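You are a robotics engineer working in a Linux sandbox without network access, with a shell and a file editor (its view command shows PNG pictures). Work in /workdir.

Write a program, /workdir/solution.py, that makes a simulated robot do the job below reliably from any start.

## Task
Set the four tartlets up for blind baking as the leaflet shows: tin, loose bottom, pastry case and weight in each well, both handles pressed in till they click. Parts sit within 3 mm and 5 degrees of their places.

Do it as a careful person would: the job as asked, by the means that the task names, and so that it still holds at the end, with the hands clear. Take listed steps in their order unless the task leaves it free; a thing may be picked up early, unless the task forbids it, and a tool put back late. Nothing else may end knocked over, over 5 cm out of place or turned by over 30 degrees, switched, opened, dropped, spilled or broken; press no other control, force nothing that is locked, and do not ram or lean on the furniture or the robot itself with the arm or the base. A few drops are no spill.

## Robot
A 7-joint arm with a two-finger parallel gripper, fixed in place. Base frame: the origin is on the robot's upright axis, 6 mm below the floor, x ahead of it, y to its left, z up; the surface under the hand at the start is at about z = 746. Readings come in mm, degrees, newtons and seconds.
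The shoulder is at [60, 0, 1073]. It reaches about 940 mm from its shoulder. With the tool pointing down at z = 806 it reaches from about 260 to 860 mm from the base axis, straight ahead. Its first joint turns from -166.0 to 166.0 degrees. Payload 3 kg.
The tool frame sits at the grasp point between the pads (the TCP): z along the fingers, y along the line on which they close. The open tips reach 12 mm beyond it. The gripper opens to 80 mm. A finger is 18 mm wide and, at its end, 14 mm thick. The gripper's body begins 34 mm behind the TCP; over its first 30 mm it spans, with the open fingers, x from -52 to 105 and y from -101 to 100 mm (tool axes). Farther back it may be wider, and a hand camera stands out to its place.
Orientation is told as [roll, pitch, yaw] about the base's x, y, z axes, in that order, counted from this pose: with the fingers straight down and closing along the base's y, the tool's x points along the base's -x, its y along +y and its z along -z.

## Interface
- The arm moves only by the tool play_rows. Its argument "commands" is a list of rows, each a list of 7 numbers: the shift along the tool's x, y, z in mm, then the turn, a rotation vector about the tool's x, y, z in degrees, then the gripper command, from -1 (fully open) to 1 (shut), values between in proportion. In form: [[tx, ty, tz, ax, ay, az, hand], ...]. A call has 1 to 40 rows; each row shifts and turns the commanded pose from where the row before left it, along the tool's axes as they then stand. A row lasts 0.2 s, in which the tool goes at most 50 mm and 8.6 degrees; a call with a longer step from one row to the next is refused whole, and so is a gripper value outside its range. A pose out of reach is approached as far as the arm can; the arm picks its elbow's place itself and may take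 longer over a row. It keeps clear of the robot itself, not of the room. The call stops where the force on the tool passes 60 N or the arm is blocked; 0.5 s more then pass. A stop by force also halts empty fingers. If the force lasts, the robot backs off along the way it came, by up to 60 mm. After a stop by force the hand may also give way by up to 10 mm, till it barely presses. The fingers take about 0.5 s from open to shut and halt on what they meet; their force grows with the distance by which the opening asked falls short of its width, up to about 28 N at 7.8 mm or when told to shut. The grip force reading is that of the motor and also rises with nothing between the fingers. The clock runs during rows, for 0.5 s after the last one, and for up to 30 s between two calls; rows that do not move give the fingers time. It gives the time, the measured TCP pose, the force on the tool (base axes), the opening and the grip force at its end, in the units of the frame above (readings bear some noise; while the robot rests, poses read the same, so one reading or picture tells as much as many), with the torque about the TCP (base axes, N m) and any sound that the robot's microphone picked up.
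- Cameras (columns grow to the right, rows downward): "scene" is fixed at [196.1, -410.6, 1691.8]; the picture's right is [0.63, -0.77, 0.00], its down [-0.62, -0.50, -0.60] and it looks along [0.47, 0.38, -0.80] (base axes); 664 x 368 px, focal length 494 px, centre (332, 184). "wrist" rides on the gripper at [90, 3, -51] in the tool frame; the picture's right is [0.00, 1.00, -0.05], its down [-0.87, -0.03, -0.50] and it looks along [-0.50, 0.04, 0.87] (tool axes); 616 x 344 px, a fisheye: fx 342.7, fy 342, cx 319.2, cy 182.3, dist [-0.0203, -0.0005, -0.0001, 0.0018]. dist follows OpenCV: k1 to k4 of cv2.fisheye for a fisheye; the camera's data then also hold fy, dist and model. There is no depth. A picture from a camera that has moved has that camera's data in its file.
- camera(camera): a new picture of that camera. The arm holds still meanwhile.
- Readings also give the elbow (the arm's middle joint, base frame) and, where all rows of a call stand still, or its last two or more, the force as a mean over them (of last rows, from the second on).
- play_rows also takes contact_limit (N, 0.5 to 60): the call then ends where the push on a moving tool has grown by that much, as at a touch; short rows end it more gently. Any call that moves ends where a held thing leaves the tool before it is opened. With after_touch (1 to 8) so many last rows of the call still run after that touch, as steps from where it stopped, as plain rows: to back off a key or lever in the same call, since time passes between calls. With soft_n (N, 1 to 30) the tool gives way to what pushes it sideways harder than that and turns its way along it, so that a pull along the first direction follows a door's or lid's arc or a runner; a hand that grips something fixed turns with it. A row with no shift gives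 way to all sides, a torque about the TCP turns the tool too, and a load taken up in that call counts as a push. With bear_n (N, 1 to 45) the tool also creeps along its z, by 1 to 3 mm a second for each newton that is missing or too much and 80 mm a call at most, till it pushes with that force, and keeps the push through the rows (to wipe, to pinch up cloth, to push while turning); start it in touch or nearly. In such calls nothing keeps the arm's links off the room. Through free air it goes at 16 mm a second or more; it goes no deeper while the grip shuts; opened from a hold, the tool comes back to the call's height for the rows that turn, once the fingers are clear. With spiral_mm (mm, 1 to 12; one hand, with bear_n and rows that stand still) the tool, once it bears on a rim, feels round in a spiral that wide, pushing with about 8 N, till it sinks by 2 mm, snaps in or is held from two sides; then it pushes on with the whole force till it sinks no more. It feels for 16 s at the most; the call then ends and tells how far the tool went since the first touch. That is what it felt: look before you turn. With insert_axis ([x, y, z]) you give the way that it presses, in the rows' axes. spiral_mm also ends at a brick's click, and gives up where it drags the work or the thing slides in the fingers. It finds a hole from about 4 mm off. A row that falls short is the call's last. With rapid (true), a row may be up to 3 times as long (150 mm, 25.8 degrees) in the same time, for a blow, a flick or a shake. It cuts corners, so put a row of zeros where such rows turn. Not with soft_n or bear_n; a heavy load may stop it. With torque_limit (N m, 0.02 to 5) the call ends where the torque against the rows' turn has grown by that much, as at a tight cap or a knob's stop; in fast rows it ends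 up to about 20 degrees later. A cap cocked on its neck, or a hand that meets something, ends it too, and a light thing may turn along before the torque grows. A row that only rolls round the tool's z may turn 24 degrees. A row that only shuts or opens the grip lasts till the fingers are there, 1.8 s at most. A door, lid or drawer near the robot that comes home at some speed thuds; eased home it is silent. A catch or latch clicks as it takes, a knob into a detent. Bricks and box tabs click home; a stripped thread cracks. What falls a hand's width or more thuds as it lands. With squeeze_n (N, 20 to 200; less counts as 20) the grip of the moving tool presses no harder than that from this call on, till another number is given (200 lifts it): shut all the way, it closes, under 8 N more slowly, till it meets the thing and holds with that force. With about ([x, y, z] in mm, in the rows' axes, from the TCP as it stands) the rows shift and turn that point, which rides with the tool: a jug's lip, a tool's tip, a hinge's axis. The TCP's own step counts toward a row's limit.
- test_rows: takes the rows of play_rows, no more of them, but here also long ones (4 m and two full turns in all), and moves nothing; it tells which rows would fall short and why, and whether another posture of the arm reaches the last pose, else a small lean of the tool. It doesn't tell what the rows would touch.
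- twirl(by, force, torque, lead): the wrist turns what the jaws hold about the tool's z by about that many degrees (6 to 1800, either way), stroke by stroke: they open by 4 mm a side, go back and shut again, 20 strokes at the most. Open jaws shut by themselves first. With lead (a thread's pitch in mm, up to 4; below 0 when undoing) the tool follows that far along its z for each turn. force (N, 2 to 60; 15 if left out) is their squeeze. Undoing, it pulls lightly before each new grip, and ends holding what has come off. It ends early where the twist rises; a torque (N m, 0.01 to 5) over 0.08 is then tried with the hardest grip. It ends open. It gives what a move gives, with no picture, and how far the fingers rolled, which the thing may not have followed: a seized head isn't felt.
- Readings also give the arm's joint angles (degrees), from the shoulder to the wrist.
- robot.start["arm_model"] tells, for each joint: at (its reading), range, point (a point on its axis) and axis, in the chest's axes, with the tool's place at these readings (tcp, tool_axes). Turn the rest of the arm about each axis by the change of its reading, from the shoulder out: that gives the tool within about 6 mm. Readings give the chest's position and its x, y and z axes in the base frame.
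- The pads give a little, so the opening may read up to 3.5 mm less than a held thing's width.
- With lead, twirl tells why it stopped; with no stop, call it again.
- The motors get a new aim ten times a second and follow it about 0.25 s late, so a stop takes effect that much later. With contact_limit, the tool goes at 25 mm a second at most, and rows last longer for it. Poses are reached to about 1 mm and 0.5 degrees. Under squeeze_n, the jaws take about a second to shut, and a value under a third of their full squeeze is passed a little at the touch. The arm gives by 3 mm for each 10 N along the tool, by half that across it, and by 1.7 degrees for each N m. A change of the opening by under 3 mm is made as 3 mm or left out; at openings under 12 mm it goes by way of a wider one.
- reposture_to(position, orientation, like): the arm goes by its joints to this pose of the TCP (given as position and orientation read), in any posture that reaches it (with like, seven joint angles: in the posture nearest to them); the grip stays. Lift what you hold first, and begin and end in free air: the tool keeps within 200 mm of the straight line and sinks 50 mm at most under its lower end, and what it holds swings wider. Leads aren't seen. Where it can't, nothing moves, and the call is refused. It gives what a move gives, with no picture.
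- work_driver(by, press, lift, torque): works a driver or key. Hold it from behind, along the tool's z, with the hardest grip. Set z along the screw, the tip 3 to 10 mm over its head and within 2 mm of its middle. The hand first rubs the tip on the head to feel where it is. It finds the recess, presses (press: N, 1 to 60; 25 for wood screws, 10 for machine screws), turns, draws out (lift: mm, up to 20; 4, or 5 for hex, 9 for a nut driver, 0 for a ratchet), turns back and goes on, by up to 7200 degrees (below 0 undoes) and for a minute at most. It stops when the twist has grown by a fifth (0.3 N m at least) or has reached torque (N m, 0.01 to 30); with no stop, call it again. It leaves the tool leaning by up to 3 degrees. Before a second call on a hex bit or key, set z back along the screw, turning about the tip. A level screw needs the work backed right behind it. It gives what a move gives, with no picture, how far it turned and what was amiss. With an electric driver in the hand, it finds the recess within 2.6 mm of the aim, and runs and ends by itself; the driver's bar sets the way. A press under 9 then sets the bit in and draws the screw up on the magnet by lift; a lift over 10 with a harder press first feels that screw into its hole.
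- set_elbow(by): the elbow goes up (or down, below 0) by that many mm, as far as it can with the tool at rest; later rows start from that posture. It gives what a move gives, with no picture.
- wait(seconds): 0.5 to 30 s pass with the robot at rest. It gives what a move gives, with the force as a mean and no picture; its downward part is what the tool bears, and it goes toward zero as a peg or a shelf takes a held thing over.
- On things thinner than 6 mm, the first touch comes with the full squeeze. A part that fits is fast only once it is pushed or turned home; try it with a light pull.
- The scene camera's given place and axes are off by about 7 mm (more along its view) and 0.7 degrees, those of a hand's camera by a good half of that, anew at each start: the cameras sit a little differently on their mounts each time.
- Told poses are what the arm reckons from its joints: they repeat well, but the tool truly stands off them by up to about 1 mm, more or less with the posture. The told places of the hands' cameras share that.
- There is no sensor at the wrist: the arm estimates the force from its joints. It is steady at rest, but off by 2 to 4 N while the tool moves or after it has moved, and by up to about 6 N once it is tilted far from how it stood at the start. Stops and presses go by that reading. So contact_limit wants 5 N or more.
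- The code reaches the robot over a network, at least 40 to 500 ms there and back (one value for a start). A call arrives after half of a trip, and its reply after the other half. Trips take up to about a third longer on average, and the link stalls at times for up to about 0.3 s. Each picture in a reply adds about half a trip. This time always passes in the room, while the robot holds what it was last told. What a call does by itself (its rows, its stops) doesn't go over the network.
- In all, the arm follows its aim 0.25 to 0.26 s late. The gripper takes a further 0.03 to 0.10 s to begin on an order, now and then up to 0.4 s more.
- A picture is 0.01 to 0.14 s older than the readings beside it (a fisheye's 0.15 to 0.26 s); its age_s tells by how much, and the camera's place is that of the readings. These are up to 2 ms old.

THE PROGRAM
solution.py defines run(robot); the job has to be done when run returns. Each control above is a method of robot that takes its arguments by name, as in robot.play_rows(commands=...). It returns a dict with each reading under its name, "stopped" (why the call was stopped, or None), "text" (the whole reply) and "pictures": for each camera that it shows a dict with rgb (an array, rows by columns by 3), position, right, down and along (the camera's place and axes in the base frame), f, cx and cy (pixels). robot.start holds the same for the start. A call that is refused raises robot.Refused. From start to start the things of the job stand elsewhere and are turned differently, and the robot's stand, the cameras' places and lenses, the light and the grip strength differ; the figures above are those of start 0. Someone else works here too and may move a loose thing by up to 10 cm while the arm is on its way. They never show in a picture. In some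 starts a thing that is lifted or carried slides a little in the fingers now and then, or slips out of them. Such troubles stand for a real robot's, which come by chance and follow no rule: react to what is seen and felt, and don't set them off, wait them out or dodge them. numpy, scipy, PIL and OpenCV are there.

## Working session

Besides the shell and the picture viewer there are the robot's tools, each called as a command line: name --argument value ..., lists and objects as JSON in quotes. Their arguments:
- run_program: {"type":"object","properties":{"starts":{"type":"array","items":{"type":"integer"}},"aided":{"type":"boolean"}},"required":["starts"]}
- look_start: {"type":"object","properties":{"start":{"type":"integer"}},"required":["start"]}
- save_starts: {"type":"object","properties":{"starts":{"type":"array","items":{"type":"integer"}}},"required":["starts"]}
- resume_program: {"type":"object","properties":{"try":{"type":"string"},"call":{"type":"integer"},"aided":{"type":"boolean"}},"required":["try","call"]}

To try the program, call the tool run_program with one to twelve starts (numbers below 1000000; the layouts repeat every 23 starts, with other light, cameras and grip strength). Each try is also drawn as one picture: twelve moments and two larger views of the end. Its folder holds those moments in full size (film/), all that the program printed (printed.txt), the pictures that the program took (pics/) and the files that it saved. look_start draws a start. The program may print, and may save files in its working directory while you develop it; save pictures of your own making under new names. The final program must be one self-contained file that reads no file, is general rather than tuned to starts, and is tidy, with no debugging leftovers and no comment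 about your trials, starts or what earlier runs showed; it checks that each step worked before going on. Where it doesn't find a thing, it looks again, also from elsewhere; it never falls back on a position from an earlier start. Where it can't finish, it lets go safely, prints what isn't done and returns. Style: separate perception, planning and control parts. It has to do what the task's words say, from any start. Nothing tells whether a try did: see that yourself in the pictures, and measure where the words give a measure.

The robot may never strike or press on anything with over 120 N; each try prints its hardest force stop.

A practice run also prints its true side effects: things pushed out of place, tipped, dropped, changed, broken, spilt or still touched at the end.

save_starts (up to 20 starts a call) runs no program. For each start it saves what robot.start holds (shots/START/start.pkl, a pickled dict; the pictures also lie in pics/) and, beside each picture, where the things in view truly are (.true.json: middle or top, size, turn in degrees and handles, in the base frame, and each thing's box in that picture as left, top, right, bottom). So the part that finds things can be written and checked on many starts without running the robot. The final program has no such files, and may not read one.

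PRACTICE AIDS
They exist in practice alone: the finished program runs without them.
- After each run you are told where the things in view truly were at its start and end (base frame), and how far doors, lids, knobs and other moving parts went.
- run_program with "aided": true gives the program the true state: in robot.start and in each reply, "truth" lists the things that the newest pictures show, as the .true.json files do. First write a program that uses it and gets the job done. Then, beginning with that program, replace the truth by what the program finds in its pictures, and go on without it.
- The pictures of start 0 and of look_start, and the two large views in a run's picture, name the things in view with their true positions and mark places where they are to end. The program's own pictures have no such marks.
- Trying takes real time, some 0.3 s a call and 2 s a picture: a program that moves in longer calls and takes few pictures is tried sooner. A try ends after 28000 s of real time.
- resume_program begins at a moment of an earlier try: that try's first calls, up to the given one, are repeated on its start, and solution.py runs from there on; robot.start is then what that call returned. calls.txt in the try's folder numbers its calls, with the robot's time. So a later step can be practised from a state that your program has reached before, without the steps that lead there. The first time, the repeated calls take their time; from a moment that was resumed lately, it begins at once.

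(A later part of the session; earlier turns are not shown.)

```bash
cd /workdir && cat src/e_finder.py
```

```text
def ground_height(points, margin=0):
    """The height of the table, the board or the tray under points of the tray's frame."""
    flat = points[..., :2]
    on_board = ((flat > BOARD_LOW - margin) & (flat < BOARD_HIGH + margin)).all(-1)
    return np.where((np.abs(flat) < PLATE_HALF + margin).all(-1), 0.0, np.where(on_board, BOARD_TOP, TABLE_TOP))


def resting_pose(shape, axes, place, lift=0.0):
    """The pose in the tray's frame of a shape that has its middle over a place and just touches the ground."""
    pose = pose_of([*place[:2], 0] - axes @ shape.middle, axes)
    cloud = apply(pose, shape.cloud)
    return shifted(pose, ((ground_height(cloud) - cloud[:, 2]).max() + lift) * Z)


class Finder:
    """Finds parts by their edges, and tells their sorts apart by their looks and shapes."""

    # Bounds on redness and yellowness (against the tray's grey), brightness and the edges within a part's face.
    LOOKS = {"tin": [(-1, 0.3), (-1, 0.22), (0, 0.8), (0, 1)],
             "bottom": [(-1, 0.35), (-1, 0.22), (0.7, 9), (0, 0.15)],
             "case": [(-1, 0.5), (0.22, 9), (0.5, 9), (0, 1)],
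             "weight": [(-1, 0.3), (-1, 0.18), (0.85, 9), (0.08, 1)],
             "handle": [(0.5, 9), (-9, 9), (0, 9), (0, 1)]}
    USUAL_SUPPORT = {"tin": 0.52, "bottom": 0.8, "case": 0.52, "weight": 0.58, "handle": 0.58}
    LEAST_SUPPORT = 0.55

    def __init__(self, tray, views):
        self.tray = tray
        points = apply(tray.pose, [(x, y, 0) for x in range(-70, 71, 10) for y in range(-90, 91, 10)])
        grey = np.median(np.vstack([view.sample(view.colours, view.project(points[view.shows(points)]))
                                    for view in views]), 0)
        self.grey = grey / grey.mean()

    @staticmethod
    def best_views(views, point, count):
        """The views that show a point from nearest and steepest."""
        ring = point + 20 * np.array([X, Y, -X, -Y])
        views = [view for view in views if view.shows(ring).sum() >= 3]
        return sorted(views, key=lambda view: np.square(view.eye - point).sum() / (view.eye - point)[2])[:count]

    def looks(self, thing, views, hiding=()):
        body, found = thing.kind.shape.solids[0], []
        samples = [apply(thing.pose, np.vstack([body.middle + s * (body.cloud[::step] - body.middle) for s in shares]))
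                   for shares, step in (([0.85], 2), ([0.2, 0.4, 0.6], 3))]
        for view in views:
            wide, inner = (view.project(points[view.shows(points, hiding)]) for points in samples)
            if min(len(wide), len(inner)) > 10:
                red, green, blue = np.median(view.sample(view.colours, wide), 0) / self.grey + 1
                found.append([np.log(red / green), np.log(green / blue), (red + green + blue) / 3 / view.brightness,
                              clearness(np.linalg.norm(view.sample(view.edges, inner), axis=1)).mean()])
        return np.median(found, 0) if found else np.full(4, np.nan)

    def looks_right(self, thing, views, hiding=()):
        return all(low <= value <= high
                   for value, (low, high) in zip(self.looks(thing, views, hiding), self.LOOKS[thing.kind.family]))

    def spots(self, views, low, high):
        """Places where a ring of edges or a red bar lies, in the tray's frame, with the bar's heading."""
        plane = Plane(self.tray.pose, low, high, 2.0, 2.0)
        open_ground = (plane.local[..., 0] < LEAFLET_FOOT) | (np.abs(plane.local[..., 1]) > LEAFLET_HALF + 10)
        field = plane.mean(views, clear_edges)
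        outward = np.array([turn([0, 0, angle]) @ X for angle in range(0, 360, 4)])
        scores = open_ground * np.max([plane.match(field, radius * outward, np.cross(Z, outward), 3.5)
                                       for radius in (20, 25)], 0)
        found = [(plane.local[place], None) for place in plane.peaks(scores, 0.15, 20)]
        redness = plane.mean(views, lambda colours: np.log((colours[..., 0] + 1) / (colours[..., 1] + 1)))[..., 0]
        blobs, count = ndimage.label(open_ground & (redness > 0.55 + np.log(self.grey[0] / self.grey[1])))
        for points in (plane.local[blobs == label] for label in range(1, count + 1)):
            if 300 < len(points) * plane.cell ** 2 < 4000:
                found.append((points.mean(0), heading(np.linalg.eigh(np.cov(points[:, :2].T))[1][:, 1])))
        return found

    @staticmethod
    def guesses(kind, place, bar_heading, any_way):
        """Ways in which a part may lie at a spot, as (pose, whether it is level, a bonus for being likely)."""
        if kind.family == "handle":
            for roll, slide in itertools.product(range(0, 360, 45 if any_way else 90), (-4, 0, 4)):
                axes = turn([0, 0, bar_heading]) @ turn([roll, 0, 0])
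                offset = kind.shape.middle - kind.shape.solids[0].middle + slide * X
                for level in {False, roll % 90 == 0}:
                    yield resting_pose(kind.shape, axes, place + axes @ offset), level, 0.06 * level
            return
        inward = np.clip(place[:2], BOARD_LOW + 25, BOARD_HIGH - 25) - place[:2]
        tilts = [(0 * X, True, 0.06)] + [(25 * unit(np.cross([*inward, 0], Z)), False, 0)] * bool(inward.any())
        if any_way:
            tilts += [(0 * X, False, 0), (180 * X, True, -0.06)]
            tilts += [(tilt * turn([0, 0, angle]) @ X, False, -tilt / 1000)
                      for tilt in (30, 70, 110, 150) for angle in range(0, 360, 45)]
        for (tilt, level, bonus), angle in itertools.product(tilts, range(0, kind.period or 1, 30)):
            if kind.family != "bottom" or np.linalg.norm(tilt) < 90:
                for lift in (0, PEDESTAL_HEIGHT) if kind.family == "bottom" and level else (0,):
                    yield resting_pose(kind.shape, turn(tilt) @ turn([0, 0, angle]), place, lift), level, bonus

    def identify(self, spot, views, kinds, any_way):
        """The part that explains a spot best, or None."""
        place, bar_heading = spot
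        views = self.best_views(views, apply(self.tray.pose, place), 4)
        tries = []
        for kind in (kind for kind in kinds if views and (kind.family == "handle") == (bar_heading is not None)):
            for pose, level, bonus in self.guesses(kind, place, bar_heading, any_way):
                spread = self.spread(pose, level)
                thing = self.fit(Thing(kind, self.tray.pose @ pose), views[:3], spread, (8, 4))
                if self.looks_right(thing, views):
                    tries.append((thing, spread, bonus))
        tries = [(self.fit(thing, views, spread, (4, 3, 2)), bonus)
                 for thing, spread, bonus in sorted(tries, key=lambda entry: -entry[0].support - entry[2])[:5]]
        tries = [(thing.support + bonus, thing) for thing, bonus in tries
                 if thing.support > self.LEAST_SUPPORT and self.looks_right(thing, views) and self.depth(thing) < 5]
        return max(tries, key=lambda entry: entry[0])[1] if tries else None

    def fit(self, thing, views, spread, reaches, **options):
        pose, support = fit_pose(thing.kind.shape, thing.pose, views, spread, reaches, **options)
        return Thing(thing.kind, pose, support / self.USUAL_SUPPORT[thing.kind.family])

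    def refit(self, thing, views, others):
        """A part as new views show it near its last pose, or None if it isn't there."""
        hiding = [other for other in others if np.linalg.norm(other.middle - thing.middle) < 90]
        level = np.abs(thing.pose[2, :3]).max() > np.cos(np.radians(3))
        fits = [self.fit(thing, views, self.spread(thing.pose, stays_level), (4, 2, 1.5), hiding=hiding)
                for stays_level in (level, False)]
        best = fits[int(fits[1].support > fits[0].support + 0.1)]
        return best if best.support > self.LEAST_SUPPORT and self.looks_right(best, views, hiding) else None

    def in_hand(self, thing, view):
        """A held part as a view shows it, or None. It may have slid or turned between the pads."""
        starts = [view.tool @ small_move(move) @ inverse(view.tool) @ thing.pose for move in np.vstack(
            [np.zeros(6)] + [sign * np.diag([5, 0, 5, 0, 15, 20])[[0, 2, 4, 5]] for sign in (1, -1)])]
        fits = [self.fit(Thing(thing.kind, pose), [view], [3, 0.5, 3, 3, 10, 10], (4, 2, 1), frame=view.tool)
                for pose in starts]
        best = max(fits, key=lambda fit: fit.support + 0.08 * (fit is fits[0]))
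        return best if best.support > 0.5 else None

    def depth(self, thing):
        """How deep a part would lie in the ground."""
        cloud = apply(inverse(self.tray.pose), thing.cloud)
        return np.percentile(ground_height(cloud) - cloud[:, 2], 95)

    def spread(self, pose, level):
        """How free a fit is along and about a part's own axes; a level part keeps its height and its tilt."""
        upright = np.abs(pose[2, :3]) > 0.9
        return [*np.where(upright, 0.5, 6), *np.where(upright, 20, 0.05)] if level else [6, 6, 6, 20, 20, 20]

    def find(self, views, kinds, low, high, known=(), any_way=False):
        """The parts of some kinds within a rectangle of the tray's frame, apart from those that are known."""
        found = []
        for spot in self.spots(views, low, high):
            point = apply(self.tray.pose, spot[0])
            taken = [thing.middle for thing in known if (thing.kind.family == "handle") == (spot[1] is not None)]
            if all(np.linalg.norm((point - middle)[:2]) > 25 for middle in taken):
                found.append(self.identify(spot, views, kinds, any_way))
        kept = []
        for thing in sorted(filter(None, found), key=lambda thing: -thing.support):
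            if all(np.linalg.norm(thing.middle - other.middle) > 25 for other in kept):
                kept.append(thing)
        return kept
```

```bash
cd /workdir && cat src/f_clutter.py src/g_arm.py src/h_room.py src/i_plan.py
```

```text
def find_clutter(tray, views, parts):
    """Points on whatever else stands on the table: the places that no view shows to be empty.

    A place is empty where plain table top is seen through it. Other backgrounds tell nothing. Glass and thin
    rods hardly show, so whatever has a foot is given a least height.
    """
    plane = Plane(tray.pose, TABLE_LOW + 15, TABLE_HIGH - 15, TABLE_TOP, 2.0)
    x, y = plane.local[..., 0], plane.local[..., 1]
    bare = (x < BOARD_LOW[0] - 20) | (np.abs(y) > BOARD_HIGH[1] + 20)
    grid = np.stack(np.meshgrid(x[0, ::7], y[::7, 0], TABLE_TOP + np.arange(15, 310, 14), indexing="ij"), -1)
    shown, empty = np.zeros(grid.shape[:3]), np.zeros(grid.shape[:3])
    part_points = apply(inverse(tray.pose), np.vstack([part.cloud for part in parts] + [tray.pose[:3, 3]]))
    for view in views:
        eye = apply(inverse(tray.pose), view.eye)
        part_cells, cells = (((eye + (points - eye) * (TABLE_TOP - eye[2]) / np.minimum(points[..., 2:] - eye[2], -1)
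                               - plane.local[0, 0])[..., :2] / plane.cell) for points in (part_points, grid))
        colours, weight = plane.colours(view)
        telling = np.uint8(bare & (weight > 0.03))
        for cell in np.int32(part_cells[::5]):
            cv2.circle(telling, cell, 8, 0, -1)
        strength = np.linalg.norm(edge_field(colours), axis=-1)
        grain = np.median(strength[weight >= min(0.03, weight.max())])
        edges = (strength > 0.012 + 2.5 * grain) * telling
        _, labels, stats, _ = cv2.connectedComponentsWithStats(edges)
        plain = (stats[labels, cv2.CC_STAT_AREA] < 20) | (edges == 0)
        covered = cv2.distanceTransform(np.uint8(plain), cv2.DIST_L2, 5) < 32
        covered = cv2.distanceTransform(np.uint8(covered), cv2.DIST_L2, 5) > 26
        shown += view.sample(telling, cells, cv2.INTER_NEAREST)
        empty += view.sample(telling * ~covered, cells, cv2.INTER_NEAREST)
    filled = empty <= 0.25 * shown
    feet = (filled & (shown >= 2))[..., :3].all(-1)
    labels, _ = ndimage.label(feet)
    slender = np.bincount(labels.ravel())[labels] < 14
    filled |= grid[..., 2] < TABLE_TOP + np.where(slender, 215, 125)[..., None]
    filled[..., 0] = feet
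    for level in range(1, filled.shape[2]):
        filled[..., level] &= ndimage.binary_dilation(filled[..., level - 1] & feet, np.ones((3, 3)))
    return apply(tray.pose, grid[filled & ~ndimage.binary_erosion(filled)])


# ======================================================================================================
# Planning
# ======================================================================================================

BLOCKED = 1000.0


def shortage(room, least, ample):
    """The cost of having only so much room: 0 where it is ample, 1 at the least, BLOCKED below that."""
    return BLOCKED + least - room if room < least else max(0.0, (ample - room) / (ample - least)) ** 2


class ArmModel:
    """Tells where the arm's links lie for a pose of the tool, with the elbow up."""

    def __init__(self, start):
        model = start["arm_model"]
        points, axes = np.array(model["point"]), np.array(model["axis"])
        to_tool = model["tcp"] - points[5]
        self.shoulder = start["chest position"] + points[1]
        self.upper_arm, self.forearm = np.linalg.norm(points[[3, 4]] - points[[1, 3]], axis=1)
        self.hand_length, self.wrist_offset = to_tool @ axes[6], np.linalg.norm(np.cross(to_tool, axes[6]))
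        self.crook = angle_between(points[4] - points[3], axes[4])
        self.roll_middle, self.roll_play = np.mean(model["range"][6]), np.ptp(model["range"][6]) / 2

    def posture(self, tool):
        """The links as (start, end, radius), and a cost that grows as the arm nears its limits."""
        along = tool[:3, 2]
        knuckle = tool[:3, 3] - self.hand_length * along
        forward = unit(knuckle - self.shoulder - 200 * Z)
        for _ in range(5):
            offset = unit(forward - (forward @ along) * along)
            wrist = knuckle - self.wrist_offset * offset
            span, line = np.linalg.norm(wrist - self.shoulder), unit(wrist - self.shoulder)
            hinge = unit(np.array([-line[1], line[0], 0]))
            cosine = (self.upper_arm ** 2 + span ** 2 - self.forearm ** 2) / (2 * self.upper_arm * span)
            elbow = self.shoulder + self.upper_arm * turn(-np.degrees(np.arccos(np.clip(cosine, -1, 1))) * hinge) @ line
            forward = turn(self.crook * hinge) @ unit(wrist - elbow)
        roll = wrapped(heading([-offset @ tool[:3, 0], offset @ tool[:3, 1]]) - self.roll_middle)
        cost = (3 * shortage(self.upper_arm + self.forearm - span, 3, 20)
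                + 3 * shortage(angle_between(forward, along), 12, 30) + shortage(self.roll_play - abs(roll), 8, 25))
        links = [(self.shoulder, elbow, 70), (elbow, wrist, 65), (wrist, knuckle, 70),
                 (knuckle + 90 * along, knuckle - 40 * along, 55)]
        return links, cost


def box_distance(points, boxes):
    """The least distance between points and boxes; it is below 0 where a point is inside one."""
    beyond = np.abs(points[:, None] - boxes.mean(1)) - np.ptp(boxes, axis=1) / 2
    deepest = beyond.max(-1).min(initial=999)
    return deepest if deepest < 0 else np.sqrt(np.square(np.maximum(beyond, 0)).sum(-1).min(initial=1e6))


def link_distance(points, links):
    least = 999
    for start, end, radius in links:
        share = np.clip((points - start) @ (end - start) / np.square(end - start).sum(), 0, 1)
        squares = np.square(points - start - np.outer(share, end - start)).sum(1)
        least = min(least, np.sqrt(squares.min(initial=1e6)) - radius)
    return least


def box_points(boxes, count):
    """Points along those edges of boxes that run in y."""
    return np.array([point for low, high in boxes for point in itertools.product(
        (low[0], high[0]), np.linspace(low[1], high[1], count), (low[2], high[2]))])


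class Room:
    """All that the robot has to keep clear of. It rates poses and paths by the room that they leave."""

    HAND_POINTS = box_points(HAND_BOXES, 15)
    PEG = Solid(rings([(BOARD_TOP, 10), (BOARD_TOP + PEDESTAL_HEIGHT, 10)])).cloud

    def __init__(self, arm_model, tray, clutter, pedestals, parts):
        self.arm_model, self.frame, self.clutter = arm_model, tray.pose, clutter
        fixed = [solid.cloud for solid in tray.shape.solids[1:]] + [self.PEG + [x, y, 0] for x, y in STANDS + pedestals]
        self.low = np.vstack([apply(tray.pose, np.vstack(fixed))] + [part.cloud for part in parts])
        leaflet = [(LEAFLET_FOOT + LEAFLET_LEAN * z, y, z) for z in np.linspace(TABLE_TOP, LEAFLET_TOP, 28)
                   for y in np.linspace(-LEAFLET_HALF, LEAFLET_HALF, 30)]
        sill = [(TABLE_HIGH[0], y, z) for y in range(-600, 601, 20) for z in (70, 100, 130)]
        self.high = apply(tray.pose, leaflet + sill)

    def height_over_ground(self, points):
        local = apply(inverse(self.frame), points)
        return (local[:, 2] - ground_height(local, 2)).min()

    def tip_room(self, tool, boxes):
        """How far boxes in the tool's frame are from the nearest thing, and from the ground."""
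        near = apply(inverse(tool), self.low[np.square(self.low - tool[:3, 3]).sum(1) < 120 ** 2])
        near = near[((near > boxes.min((0, 1)) - 20) & (near < boxes.max((0, 1)) + 20)).all(1)]
        return box_distance(near, boxes), self.height_over_ground(apply(tool, box_points(boxes, 2)))

    def cost(self, tool, opening, load=(), ample=5):
        """How tight a pose is. Load holds boxes round what is carried; ample is the room wanted for the fingers."""
        links, cost = self.arm_model.posture(tool)
        if cost >= BLOCKED:
            return cost
        tips, palm = np.array([*finger_boxes(opening), *load]), apply(tool, [0, 0, -50])
        low, high, clutter = (apply(inverse(tool), points[np.square(points - palm).sum(1) < reach ** 2])
                              for points, reach in ((self.low[::3], 145), (self.high, 165), (self.clutter, 200)))
        beside, under = self.tip_room(tool, tips)
        hand_room = min(box_distance(low[low[:, 2] < -18], HAND_BOXES), link_distance(self.low[::20], links[2:]),
                        self.height_over_ground(apply(tool, self.HAND_POINTS)))
        leaflet_room, clutter_room = (min(box_distance(near, np.vstack([tips, HAND_BOXES])), link_distance(points, links))
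                                      for near, points in ((high, self.high), (clutter, self.clutter)))
        return (cost + 4 * shortage(beside, 0, ample) + shortage(under, 0.5, ample / 2) + 3 * shortage(hand_room, 2, 15)
                + 4 * shortage(leaflet_room, 3, 30) + 40 * max(0.0, 1 - clutter_room / 60) ** 3)

    def path(self, start, end, opening, load=()):
        """The corners of the best way between two poses, and whether the hand turns the long way round; or None."""
        best, best_cost = None, BLOCKED
        middle = apply(inverse(self.frame), (start[:3, 3] + end[:3, 3]) / 2)
        ways = itertools.product((0, 20, 45, 90, 160, 260, 360), (None, -70), (False, True))
        for cost, lift, lane, long_way in sorted(((lift / 25 + 2 * bool(lane) + 8 * long_way, lift, lane, long_way)
                                                  for lift, lane, long_way in ways), key=lambda way: way[0]):
            height = min(start[2, 3], end[2, 3]) + lift
            top_start, top_end = (shifted(pose, max(0, height - pose[2, 3]) * Z) for pose in (start, end))
            across = sweep(top_start, top_end, long_way)
            if lane:
                bows = np.sin(np.linspace(0, np.pi, len(across) + 1)[1:]) * (lane - middle[0])
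                across = [shifted(pose, bow * self.frame[:3, 0]) for pose, bow in zip(across, bows)]
            poses = [*poses_between(start, top_start, 25, 8), top_start, *across, top_end,
                     *poses_between(top_end, end, 25, 8)]
            for pose in poses[1:-1]:
                if cost >= best_cost:
                    break
                cost += self.cost(pose, opening, load, 20) if gap_between(start, pose) > (1, 1) else 0
            if cost < best_cost:
                best, best_cost = poses, cost
        return best


def lean_and_twist(pose):
    """A tool's axes as a lean from the vertical (a rotation vector) after a turn about the vertical."""
    lean = unit(np.cross(-Z, pose[:3, 2])) * angle_between(-Z, pose[:3, 2])
    return lean, heading(-(turn(-lean) @ pose[:3, 0]))


def sweep(start, end, long_way=False):
    """Poses after start up to end, between which the tool's lean and twist change evenly."""
    (lean, twist), (end_lean, end_twist) = lean_and_twist(start), lean_and_twist(end)
    spin = wrapped(end_twist - twist)
    spin -= long_way * np.copysign(360, spin)
    count = int(max(gap_between(start, end)[0] / 30, np.linalg.norm([*(end_lean - lean), spin]) / 7.5)) + 1
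    return [pose_of(start[:3, 3] + s * (end[:3, 3] - start[:3, 3]),
                    turn(lean + s * (end_lean - lean)) @ turn((twist + s * spin) * Z) @ FINGERS_DOWN)
            for s in np.arange(1, count + 1) / count]


class Grip(NamedTuple):
    """A way to hold a part: the tool's pose in the part's frame, and the part's width there."""
    pose: np.ndarray
    width: float
    cost: float


class Plan(NamedTuple):
    """How to take a part (the tool's pose and opening) and where to put it."""
    cost: float
    width: float
    opening: float
    pick: np.ndarray
    goal: np.ndarray
    place: np.ndarray


@functools.cache
def grips_for(kind, final):
    """The ways to hold a part, the best first. For its final move a handle is held by a leg, to be stood up."""
    def grip(point, axes, depth, cost):
        """The pads meet the part at a point, so deep beyond the TCP."""
        pose = pose_of(point - depth * axes[:, 2], axes)
        x, y, z = apply(inverse(pose), kind.shape.cloud).T
        return Grip(pose, 2 * np.abs(y[(np.abs(x) < 8) & (np.abs(y) < 40) & (z < 12)]).max(), cost)

    if kind.family == "handle":
        flat = np.array([Z, -X, -Y]).T
        grips = [grip([leg, 0, 27], turn(tilt * X) @ flat, 7.5, abs(tilt - 25) / 5 + 3 * (not final))
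                 for leg in LEG_SPACING for tilt in (20, 25)]
        if not final:
            grips += [grip([leg, 0, 14], turn(tilt * X) @ flat @ turn(spin * Z), 7.5, 4)
                      for leg in LEG_SPACING for tilt in (-22, -35, -50) for spin in (0, 180)]
            grips += [grip([slide, 0, 49], turn(pitch * Z) @ flat @ turn(spin * Z), 6, (abs(slide) + abs(pitch)) / 10)
                      for slide in (0, -15, 15) for pitch in (0, -20, 20) for spin in (-90, 90)]
    else:
        height, depth = {"tin": (18.2, 4), "bottom": (0.75, 8), "case": (19.7, 6.5), "weight": (30, 2)}[kind.family]
        pitches = [*range(-50, 51, 10), *(() if final else (-155, -90, -70, 70, 90, 155))]
        skews = {0: 0, 45: 4, -20: 6, 20: 6} if kind.period and not final else {0: 0}
        grips = [grip(height * Z, turn(skew * Z) @ turn(pitch * Y) @ FINGERS_DOWN, depth, cost + abs(pitch / 10) ** 1.3)
                 for pitch in pitches for skew, cost in skews.items()]
    return sorted(grips, key=lambda grip: grip.cost)


def release_opening(width):
    return width + (5 if width > 30 else 9)


class Planner:
    """Chooses grips, places to put things down and places to look from."""

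    HOVER = 45.0

    def __init__(self, room):
        self.room = room

    @staticmethod
    def above(tool, height):
        """The tool drawn back upwards, square to the line on which the fingers close."""
        return shifted(tool, height * unit(Z - tool[2, 1] * tool[:3, 1]))

    def stance_cost(self, tool, opening, limit=BLOCKED):
        """The cost of coming down to a pose."""
        cost = (angle_between(tool[:3, 2], -Z) / 50) ** 2 + 4 * tool[2, 1] ** 2
        for height, share in ((0, 1), (12, 0.3), (self.HOVER, 0.3)):
            if cost < limit:
                step = self.room.cost(self.above(tool, height), opening)
                cost += step if step >= BLOCKED else share * step
        return cost

    def release_pose(self, kind, goal, held, width):
        """The tool's pose for letting go: the part is over its goal, as low as the fingers have room."""
        boxes = finger_boxes(release_opening(width))
        for drop in np.arange(1.0, 30 if kind.family == "bottom" else 9, 1.5):
            tool = shifted(goal, drop * Z) @ held
            if min(*self.room.tip_room(tool, boxes), *self.room.tip_room(tool, finger_boxes(width - 3))) > 1.2:
                break
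        return tool

    def picks(self, part, grip, start, limit):
        """The ways to take a part with a grip, as (cost, opening, the tool's pose)."""
        for symmetry, (spare, cost) in itertools.product(part.kind.turns(15), ((15, 0), (8, 1.5))):
            pick, opening = part.pose @ symmetry @ grip.pose, min(80.0, grip.width + spare)
            cost += grip.cost + gap_between(start, pick)[1] / 400
            if cost < limit:
                tips = apply(pick, box_points(np.vstack([finger_boxes(opening), finger_boxes(grip.width)]), 2))
                rise = np.clip(2.5 - self.room.height_over_ground(tips), 0, 3)
                pick = self.above(pick, rise)
                yield cost + rise + self.stance_cost(pick, opening, limit - cost), opening, pick

    def plan(self, part, goals, final, start):
        """The cheapest way to bring a part to one of the goals, given as (pose, cost); or None."""
        best, limit = None, BLOCKED
        for grip in grips_for(part.kind, final):
            picks = list(self.picks(part, grip, start, limit))
            least = min((pick[0] for pick in picks), default=BLOCKED)
            for goal, cost in sorted(goals, key=lambda goal: goal[1]):
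                if least + cost >= limit or (goal @ grip.pose)[2, 2] > -0.25:
                    continue
                place = self.release_pose(part.kind, goal, grip.pose, grip.width)
                cost += self.stance_cost(place, release_opening(grip.width), limit - least - cost)
                for pick_cost, opening, pick in picks:
                    total = pick_cost + cost + gap_between(pick, place)[1] / 200
                    if total < limit:
                        best, limit = Plan(total, grip.width, opening, pick, goal, place), total
        return best

    def parking_goals(self, kind):
        """Poses on a free patch of the board in front of the tray, from which a part is easily taken again."""
        def crowding(place):
            distances = np.linalg.norm((self.room.low - apply(self.room.frame, [*place, 0]))[:, :2], axis=1)
            return -min(distances.min(), 70) + abs(place[1]) / 20

        place = min(((-137, y) for y in range(-280, 281, 20)), key=crowding)
        if kind.family == "handle":
            ways = [(turn(spin * Z) @ turn((90 + tilt) * X), abs(tilt) / 4) for spin in range(0, 360, 30) for tilt in (0, 25)]
        else:
            ways = [(turn(spin * Z) @ turn(tilt * Y), abs(tilt) / 4)
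                    for spin in range(0, 360, 45) for tilt in (0, -15, 15, -30, 30, -90, 90)]
        return [(self.room.frame @ resting_pose(kind.shape, axes, place), cost) for axes, cost in ways]

    def viewpoint(self, camera, target, offset, start, opening, twists):
        """A pose at which the camera sees a target from about an offset (in the tray's axes); or None."""
        axes, options = self.room.frame[:3, :3], []
        inward = unit((self.room.arm_model.shoulder - target) * [1, 1, 0])
        for twist, back, up in itertools.product(twists, (0, -60, 50, 100, 180, 260), (0, 80, 200)):
            tool = aimed(camera, target + axes @ offset + back * inward + up * Z, target, heading(axes[:, 0]) + twist)
            cost = (abs(back) + up) / 40 + gap_between(start, tool)[1] / 100 + (angle_between(tool[:3, 2], -Z) / 50) ** 2
            options.append((cost + self.room.cost(tool, opening, ample=30), tool))
        cost, tool = min(options, key=lambda option: option[0])
        return tool if cost < 40 else None


def aimed(camera, eye, target, twist=0):
    """The tool's pose that puts the camera (its pose in the tool's frame) at eye, with a target clear of the fingers."""
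    axes = turn(twist * Z) @ FINGERS_DOWN
    sight, wanted = axes @ camera[:3, :3] @ [0, -0.08, 1], np.subtract(target, eye)
    axes = turn(unit(np.cross(sight, wanted)) * angle_between(sight, wanted)) @ axes
    return pose_of(eye - axes @ camera[:3, 3], axes)
```

```bash
cd /workdir && cat src/j_control.py src/k_job.py
```

```text
# ======================================================================================================
# Control
# ======================================================================================================

class Setback(Exception):
    """A step didn't work out."""


class Arm:
    """Moves the robot. Every move is counted from the measured pose, so errors don't add up."""

    TOUCH = 7.0

    def __init__(self, robot):
        self.robot, self.reply, self.mount = robot, robot.start, np.eye(4)
        self.opening = self.width
        self.told_camera = inverse(self.pose) @ self.view(robot.start).told

    @property
    def pose(self):
        axes = Rotation.from_euler("xyz", self.reply["orientation"], degrees=True).as_matrix()
        return pose_of(self.reply["position"], axes @ FINGERS_DOWN)

    @property
    def width(self):
        return self.reply["grip_width"]

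    @property
    def camera(self):
        return self.told_camera @ self.mount

    def view(self, reply):
        return View(reply["pictures"]["wrist"], self.pose, self.width, self.mount)

    def look(self):
        return self.view(self.robot.camera(camera="wrist"))

    def follow(self, poses, **options):
        """Goes through poses, one a row; tells whether it got to the end."""
        hand = float(np.clip(1 - self.opening / 40, -1, 1))
        steps = [inverse(a) @ b for a, b in itertools.pairwise([self.pose, *poses])]
        rows = [[*step[:3, 3].tolist(), *turn_vector(step[:3, :3]).tolist(), hand] for step in steps]
        for first in range(0, len(rows), 40):
            self.reply = self.robot.play_rows(commands=rows[first:first + 40], **options)
            if self.reply["stopped"]:
                return False
        return True

    def move(self, target, **options):
        return self.follow(poses_between(self.pose, target, 40, 8), **options)

    def feel(self, target):
        """Moves slowly and stops at a touch; tells whether it got there."""
        return self.move(target, contact_limit=self.TOUCH)

    def settle(self, target, within=1.5):
        """Moves to a near pose and corrects what is left over."""
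        for _ in range(3):
            distance, angle = gap_between(self.pose, target)
            if distance > within or angle > within / 2:
                self.feel(target)
        if max(gap_between(self.pose, target)) > 3:
            raise Setback("the hand fell short of a pose")

    def set_opening(self, opening):
        self.opening = opening
        self.follow([self.pose])

    def press(self, most):
        """Presses down harder and harder until something clicks or the force is reached; tells whether it clicked."""
        for _ in range(30):
            self.move(shifted(self.pose, -2 * Z))
            if any(sound in self.reply["text"].partition("heard")[2] for sound in ("snap", "click")):
                return True
            if self.reply["stopped"] or self.reply["wrist_force"][2] > most:
                break
        return False


# ======================================================================================================
# The job
# ======================================================================================================

class Slot(NamedTuple):
    kind: Kind
    pose: np.ndarray

    def takes(self, part):
        distance, angle = part.error(self.pose)
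        return part.kind is self.kind and distance < 2.5 and angle < 4.5


class Bench:
    """Knows where everything is, and sends the camera round to keep that knowledge fresh."""

    ROUGH_TABLE_HEIGHT, SURVEY_HEIGHT = 746.0, 1215.0
    WHOLE_AREA = (-330, -520), (220, 520)

    def __init__(self, arm, arm_model):
        self.arm, self.arm_model = arm, arm_model
        self.tray = self.finder = None
        self.parts, self.slots, self.pedestals, self.clutter = [], [], [], np.zeros((0, 3))

    def others(self, part):
        return [other for other in self.parts if other is not part]

    def is_seated(self, part):
        return any(slot.takes(part) for slot in self.slots)

    def open_slots(self):
        return [slot for slot in self.slots if not any(slot.takes(part) for part in self.parts)]

    def missing(self, kind):
        return sum(slot.kind is kind for slot in self.slots) - sum(part.kind is kind for part in self.parts)

    def planner(self, without=None):
        return Planner(Room(self.arm_model, self.tray, self.clutter, self.pedestals, self.others(without)))

    def travel(self, target, held=None):
        """Goes to a pose by a clear way. Held is the part in the fingers."""
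        load = []
        if held:
            cloud = apply(inverse(self.arm.pose), held.cloud)
            load.append((cloud.min(0), cloud.max(0)))
        path = self.planner(held).room.path(self.arm.pose, target, max(self.arm.opening, self.arm.width), load)
        if path is None:
            raise Setback("no clear way")
        if not self.arm.follow(path):
            raise Setback(self.arm.reply["stopped"])

    def look_at(self, target, offset, twists=(0, -45, 45, -90, 90)):
        """A list with a new view of a point from about an offset, or an empty one if there is no room for it."""
        tool = self.planner().viewpoint(self.arm.camera, target, offset, self.arm.pose, self.arm.width, twists)
        if tool is None:
            return []
        self.travel(tool)
        return [self.arm.look()]

    def look_round(self, target, height=200):
        offsets = height * np.array([(-0.1, -0.45, 1), (-0.5, 0, 1), (-0.1, 0.45, 1)])
        return [view for offset in offsets for view in self.look_at(target, offset)]

    def look_from_above(self, frame, sights):
        """Views from high over everything; a sight is the camera's place and its target's, as x and y of a frame."""
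        views = []
        for eye, target in sights:
            eye, target = apply(frame, [*eye, 0]), apply(frame, [*target, 0])
            eye[2], target[2] = self.SURVEY_HEIGHT, self.ROUGH_TABLE_HEIGHT
            while self.arm_model.posture(tool := aimed(self.arm.camera, eye, target))[1] > 1 and eye[0] > 300:
                eye[:2] *= 0.97
            self.arm.move(shifted(self.arm.pose, max(0, tool[2, 3] - self.arm.pose[2, 3]) * Z))
            self.arm.move(tool)
            views.append(self.arm.look())
        return views

    def find_tray(self):
        side = np.copysign(1, self.arm.pose[1, 3])
        views = self.look_from_above(np.eye(4), [((300, y), (340, y)) for y in side * np.linspace(480, -480, 6)])
        for eye, target in ((520, 680), (450, 560), (560, 800)):
            side = -side
            row = self.look_from_above(np.eye(4), [((eye, y), (target, y)) for y in side * np.linspace(400, -400, 5)])
            tray = Tray.find(row, self.ROUGH_TABLE_HEIGHT - TABLE_TOP)
            if tray.support > 0.3:
                return tray, views + row
        raise Setback("the tray wasn't found")

    def survey(self):
        """Finds the tray, calibrates the camera on it, and finds the parts and whatever else stands about."""
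        tray, views = self.find_tray()
        side = np.copysign(1, self.arm.pose[1, 3])
        views += self.look_from_above(tray.pose, np.array([
            [(-40, 400), (60, 480)], [(-110, 300), (-300, 300)], [(-110, 0), (-300, 0)],
            [(-110, -300), (-300, -300)], [(-40, -400), (60, -480)]]) * [1, side])
        self.tray, self.clutter = tray, find_clutter(tray, views, [])
        for twist, offset in ((0, (10, 0, 240)), (-75, (-30, 110, 210)), (-75, (-55, 190, 170)),
                              (0, (-115, 0, 180)), (90, (0, -200, 165)), (90, (0, -40, 235))):
            views += self.look_at(tray.pose[:3, 3], offset, (twist, 0.7 * twist))
        tray.calibrate(Finder.best_views(views, tray.pose[:3, 3], 9))
        for view in views:
            view.free = view.clear_of_fingers()
        self.finder = Finder(tray, views)
        places = [*zip(tray.forms, WELLS), *(("", (0, y)) for y in HANDLE_SIDES)]
        self.slots = [Slot(kind, tray.pose @ pose_of([*place, kind.seat]))
                      for kind in KINDS for form, place in places if form == kind.form]
        views += self.scan_board(270)
        self.add_found(views, *self.WHOLE_AREA)
        self.clutter = find_clutter(tray, views, self.parts)
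        self.pedestals = [apply(inverse(tray.pose), part.middle)[:2] for part in self.parts if part.kind.family == "bottom"]

    def scan_board(self, height):
        targets = [(-130, 290), (60, 320), (50, 190), (-150, 0), (50, -190), (60, -320), (-130, -290)]
        return [view for target in targets
                for view in self.look_at(apply(self.tray.pose, [*target, 0]), (-50, 0, height), (0, -30, 30))]

    def add_found(self, views, low, high):
        """Looks for the missing parts in a rectangle of the tray's frame; tells whether all are known then."""
        for any_way in (False, True):
            kinds = [kind for kind in KINDS if self.missing(kind) > 0]
            known = [part for part in self.parts if any(part.kind.family == kind.family for kind in kinds)]
            for part in self.finder.find(views, kinds, low, high, known, any_way) if kinds and views else ():
                if self.missing(part.kind) > 0:
                    self.parts.append(part)
        return not any(self.missing(kind) > 0 for kind in KINDS)

    def search(self, around):
        """Looks for the missing parts, first near a point and then all over the board."""
        place = apply(inverse(self.tray.pose), around)[:2]
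        views = self.look_round(apply(self.tray.pose, [*place, 0]), 260)
        if not self.add_found(views, place - 150, place + 150):
            self.add_found(views + self.scan_board(330), *self.WHOLE_AREA)

    def lose(self, part):
        self.parts.remove(part)
        self.search(part.middle)

    def confirm(self, part, views):
        """Updates a part's pose from new views; tells whether it was still there."""
        seen = self.finder.refit(part, views, self.others(part)) if views else None
        if seen:
            part.pose, part.support = seen.pose, seen.support
        return bool(seen)

    def examine(self, part):
        """Looks at a part from several sides, and for it if it has gone."""
        if not self.confirm(part, self.look_round(part.middle, 170)):
            self.lose(part)


class Job:
    """Works through the leaflet's steps."""

    STEPS = ["tin", "bottom", "case", "weight", "handle"]
    MOST_MOVES = 60

    def __init__(self, robot):
        self.arm = Arm(robot)
        self.bench = Bench(self.arm, ArmModel(robot.start))
        self.clicked, self.failures = set(), collections.Counter()

    def run(self):
        self.bench.survey()
        for _ in range(self.MOST_MOVES):
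            if not self.undone():
                break
            try:
                self.advance()
            except Setback as setback:
                print(f"Trying again: {setback}")

    def undone(self):
        unpressed = [part for part in self.bench.parts if part.kind.family == "handle" and part not in self.clicked]
        return ([f"{slot.kind.name} not in place" for slot in self.bench.open_slots()]
                + ["handle not clicked in" for part in unpressed if self.bench.is_seated(part)])

    def advance(self):
        """Does the next thing that the leaflet asks for. Square parts go first: their grip needs more room."""
        bench = self.bench
        for part in bench.parts:
            if part.kind.family == "handle" and part not in self.clicked and bench.is_seated(part):
                return self.press_in(part)
        family = min((slot.kind.family for slot in bench.open_slots()), key=self.STEPS.index)
        loose = [part for part in bench.parts if part.kind.family == family and not bench.is_seated(part)]
        if not loose:
            return bench.search(bench.tray.pose[:3, 3])
        part = min(loose, key=lambda part: (self.failures[part], part.kind.form != "square",
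                                            np.linalg.norm(part.middle - bench.tray.pose[:3, 3])))
        self.failures[part] += 1
        self.transfer(part)
        self.failures[part] -= 1

    def plan(self, part):
        """A plan that takes a part to its place, or else to a patch of board from where that is easier."""
        planner, start = self.bench.planner(part), self.arm.pose
        goals = [(slot.pose @ symmetry, np.linalg.norm(slot.pose[:3, 3] - part.middle) / 100)
                 for slot in self.bench.open_slots() if slot.kind is part.kind for symmetry in part.kind.turns(15)]
        direct = planner.plan(part, goals, True, start)
        if direct and direct.cost < 15:
            return direct
        stops = planner.parking_goals(part.kind)
        if part.kind.family == "handle":
            onward = [planner.plan(Thing(part.kind, goal), goals, True, start) for goal, _ in stops[::2]]
            stops = [(goal, cost + onward[k // 2].cost) for k, (goal, cost) in enumerate(stops) if onward[k // 2]]
        parking = planner.plan(part, stops, False, start)
        if not direct and not parking:
            raise Setback(f"no room to take the {part.kind.name}")
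        return parking if parking and (not direct or parking.cost + 10 < direct.cost) else direct

    def transfer(self, part):
        plan = self.approach(part)
        held = self.take(part, plan)
        try:
            self.carry(part, plan, held)
        except Setback:
            part.pose = self.arm.pose @ held
            if self.holds(plan):
                self.set_aside(part, plan, held)
            else:
                self.bench.lose(part)
            raise

    def approach(self, part):
        """Brings the open hand over a part and checks that the part is where the plan takes it to be."""
        arm, bench = self.arm, self.bench
        plan = self.plan(part)
        arm.opening, views, planned = plan.opening, [], part.pose
        if part.pose[2, 2] < 0.998:
            twist = lean_and_twist(inverse(bench.tray.pose) @ plan.pick)[1]
            views = bench.look_at(part.middle, (0, 0, 190), (twist, twist - 40, twist + 40))
        bench.travel(Planner.above(plan.pick, Planner.HOVER))
        if not bench.confirm(part, views + [arm.look()]):
            bench.examine(part)
            raise Setback(f"the {part.kind.name} isn't where it was")
        if max(gap_between(planned, part.pose)) > 5:
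            raise Setback(f"the {part.kind.name} lies differently")
        return plan._replace(pick=part.pose @ inverse(planned) @ plan.pick)

    def holds(self, plan):
        return self.arm.reply["grasp_force"] > 0.5 and self.arm.width > max(3.0, plan.width - 14)

    def take(self, part, plan):
        """Grips a part and gives its pose in the tool's frame. Pastry is only pinched lightly."""
        arm = self.arm
        arm.settle(Planner.above(plan.pick, 25))
        arm.feel(plan.pick)
        arrived = gap_between(arm.pose, plan.pick)[0] < 3
        if arrived:
            arm.set_opening(plan.width - 3.5 if part.kind.family == "case" else max(0.0, plan.width - 20))
        if not arrived or not self.holds(plan):
            arm.set_opening(plan.opening)
            arm.move(Planner.above(plan.pick, Planner.HOVER))
            self.bench.examine(part)
            raise Setback(f"the {part.kind.name} wasn't gripped")
        held = inverse(arm.pose) @ part.pose
        return shifted(held, ((inverse(plan.pick) @ part.pose)[1, 3] - held[1, 3]) * Y)

    def carry(self, part, plan, held):
        """Brings a gripped part over its goal, sees how it sits in the fingers, and puts it down."""
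        arm, bench = self.arm, self.bench
        arm.follow(poses_between(arm.pose, Planner.above(arm.pose, 30), 15, 8))
        part.pose = arm.pose @ held
        if self.holds(plan):
            bench.travel(Planner.above(plan.place, 35), part)
        part.pose = arm.pose @ held
        seen = bench.finder.in_hand(part, arm.look()) if self.holds(plan) else None
        if not seen:
            raise Setback(f"the {part.kind.name} slipped")
        self.put_down(part, plan._replace(goal=seen.nearest_like(plan.goal)), inverse(arm.pose) @ seen.pose)

    def put_down(self, part, plan, held):
        arm, bench = self.arm, self.bench
        planner = bench.planner(part)
        place = planner.release_pose(part.kind, plan.goal, inverse(held), plan.width)
        arm.settle(shifted(place, 16 * Z), 0.5 if part.kind.family == "handle" else 1.2)
        arm.feel(place)
        arm.set_opening(release_opening(plan.width))
        if place[2, 2] > -0.6:
            arm.move(arm.pose @ pose_of(-30 * Z))
        arm.move(Planner.above(arm.pose, Planner.HOVER))
        part.pose = plan.goal
        if not (bench.confirm(part, [arm.look()]) and bench.is_seated(part)):
            bench.examine(part)

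    def set_aside(self, part, plan, held):
        pass

    def press_in(self, handle):
        """Presses on the middle of a handle's bar with the shut fingers."""
        arm, planner = self.arm, self.bench.planner(handle)
        top = apply(handle.pose, [0, 0, handle.kind.shape.cloud[:, 2].max() + 12])
        tool = min((pose_of(top, self.bench.tray.pose[:3, :3] @ turn(twist * Z) @ FINGERS_DOWN) for twist in (0, 90, -90)),
                   key=lambda pose: planner.stance_cost(pose, 0))
        arm.opening = 0.0
        self.bench.travel(shifted(tool, 35 * Z))
        arm.settle(shifted(tool, 8 * Z))
        arm.feel(shifted(tool, -4 * Z))
        clicked = arm.press(50)
        arm.move(shifted(arm.pose, 70 * Z))
        if not clicked:
            self.bench.examine(handle)
            raise Setback("the handle didn't click")
        self.clicked.add(handle)

    def withdraw(self):
        if self.bench.tray:
            self.bench.travel(self.bench.tray.pose @ pose_of([-110, 0, 260], FINGERS_DOWN))


def run(robot):
    job = Job(robot)
    try:
        job.run()
        job.withdraw()
    except (Setback, robot.Refused) as reason:
        print(f"Stopped: {reason}")
    print("Not done: " + "; ".join(job.undone()) if job.undone() else "Done.")
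```

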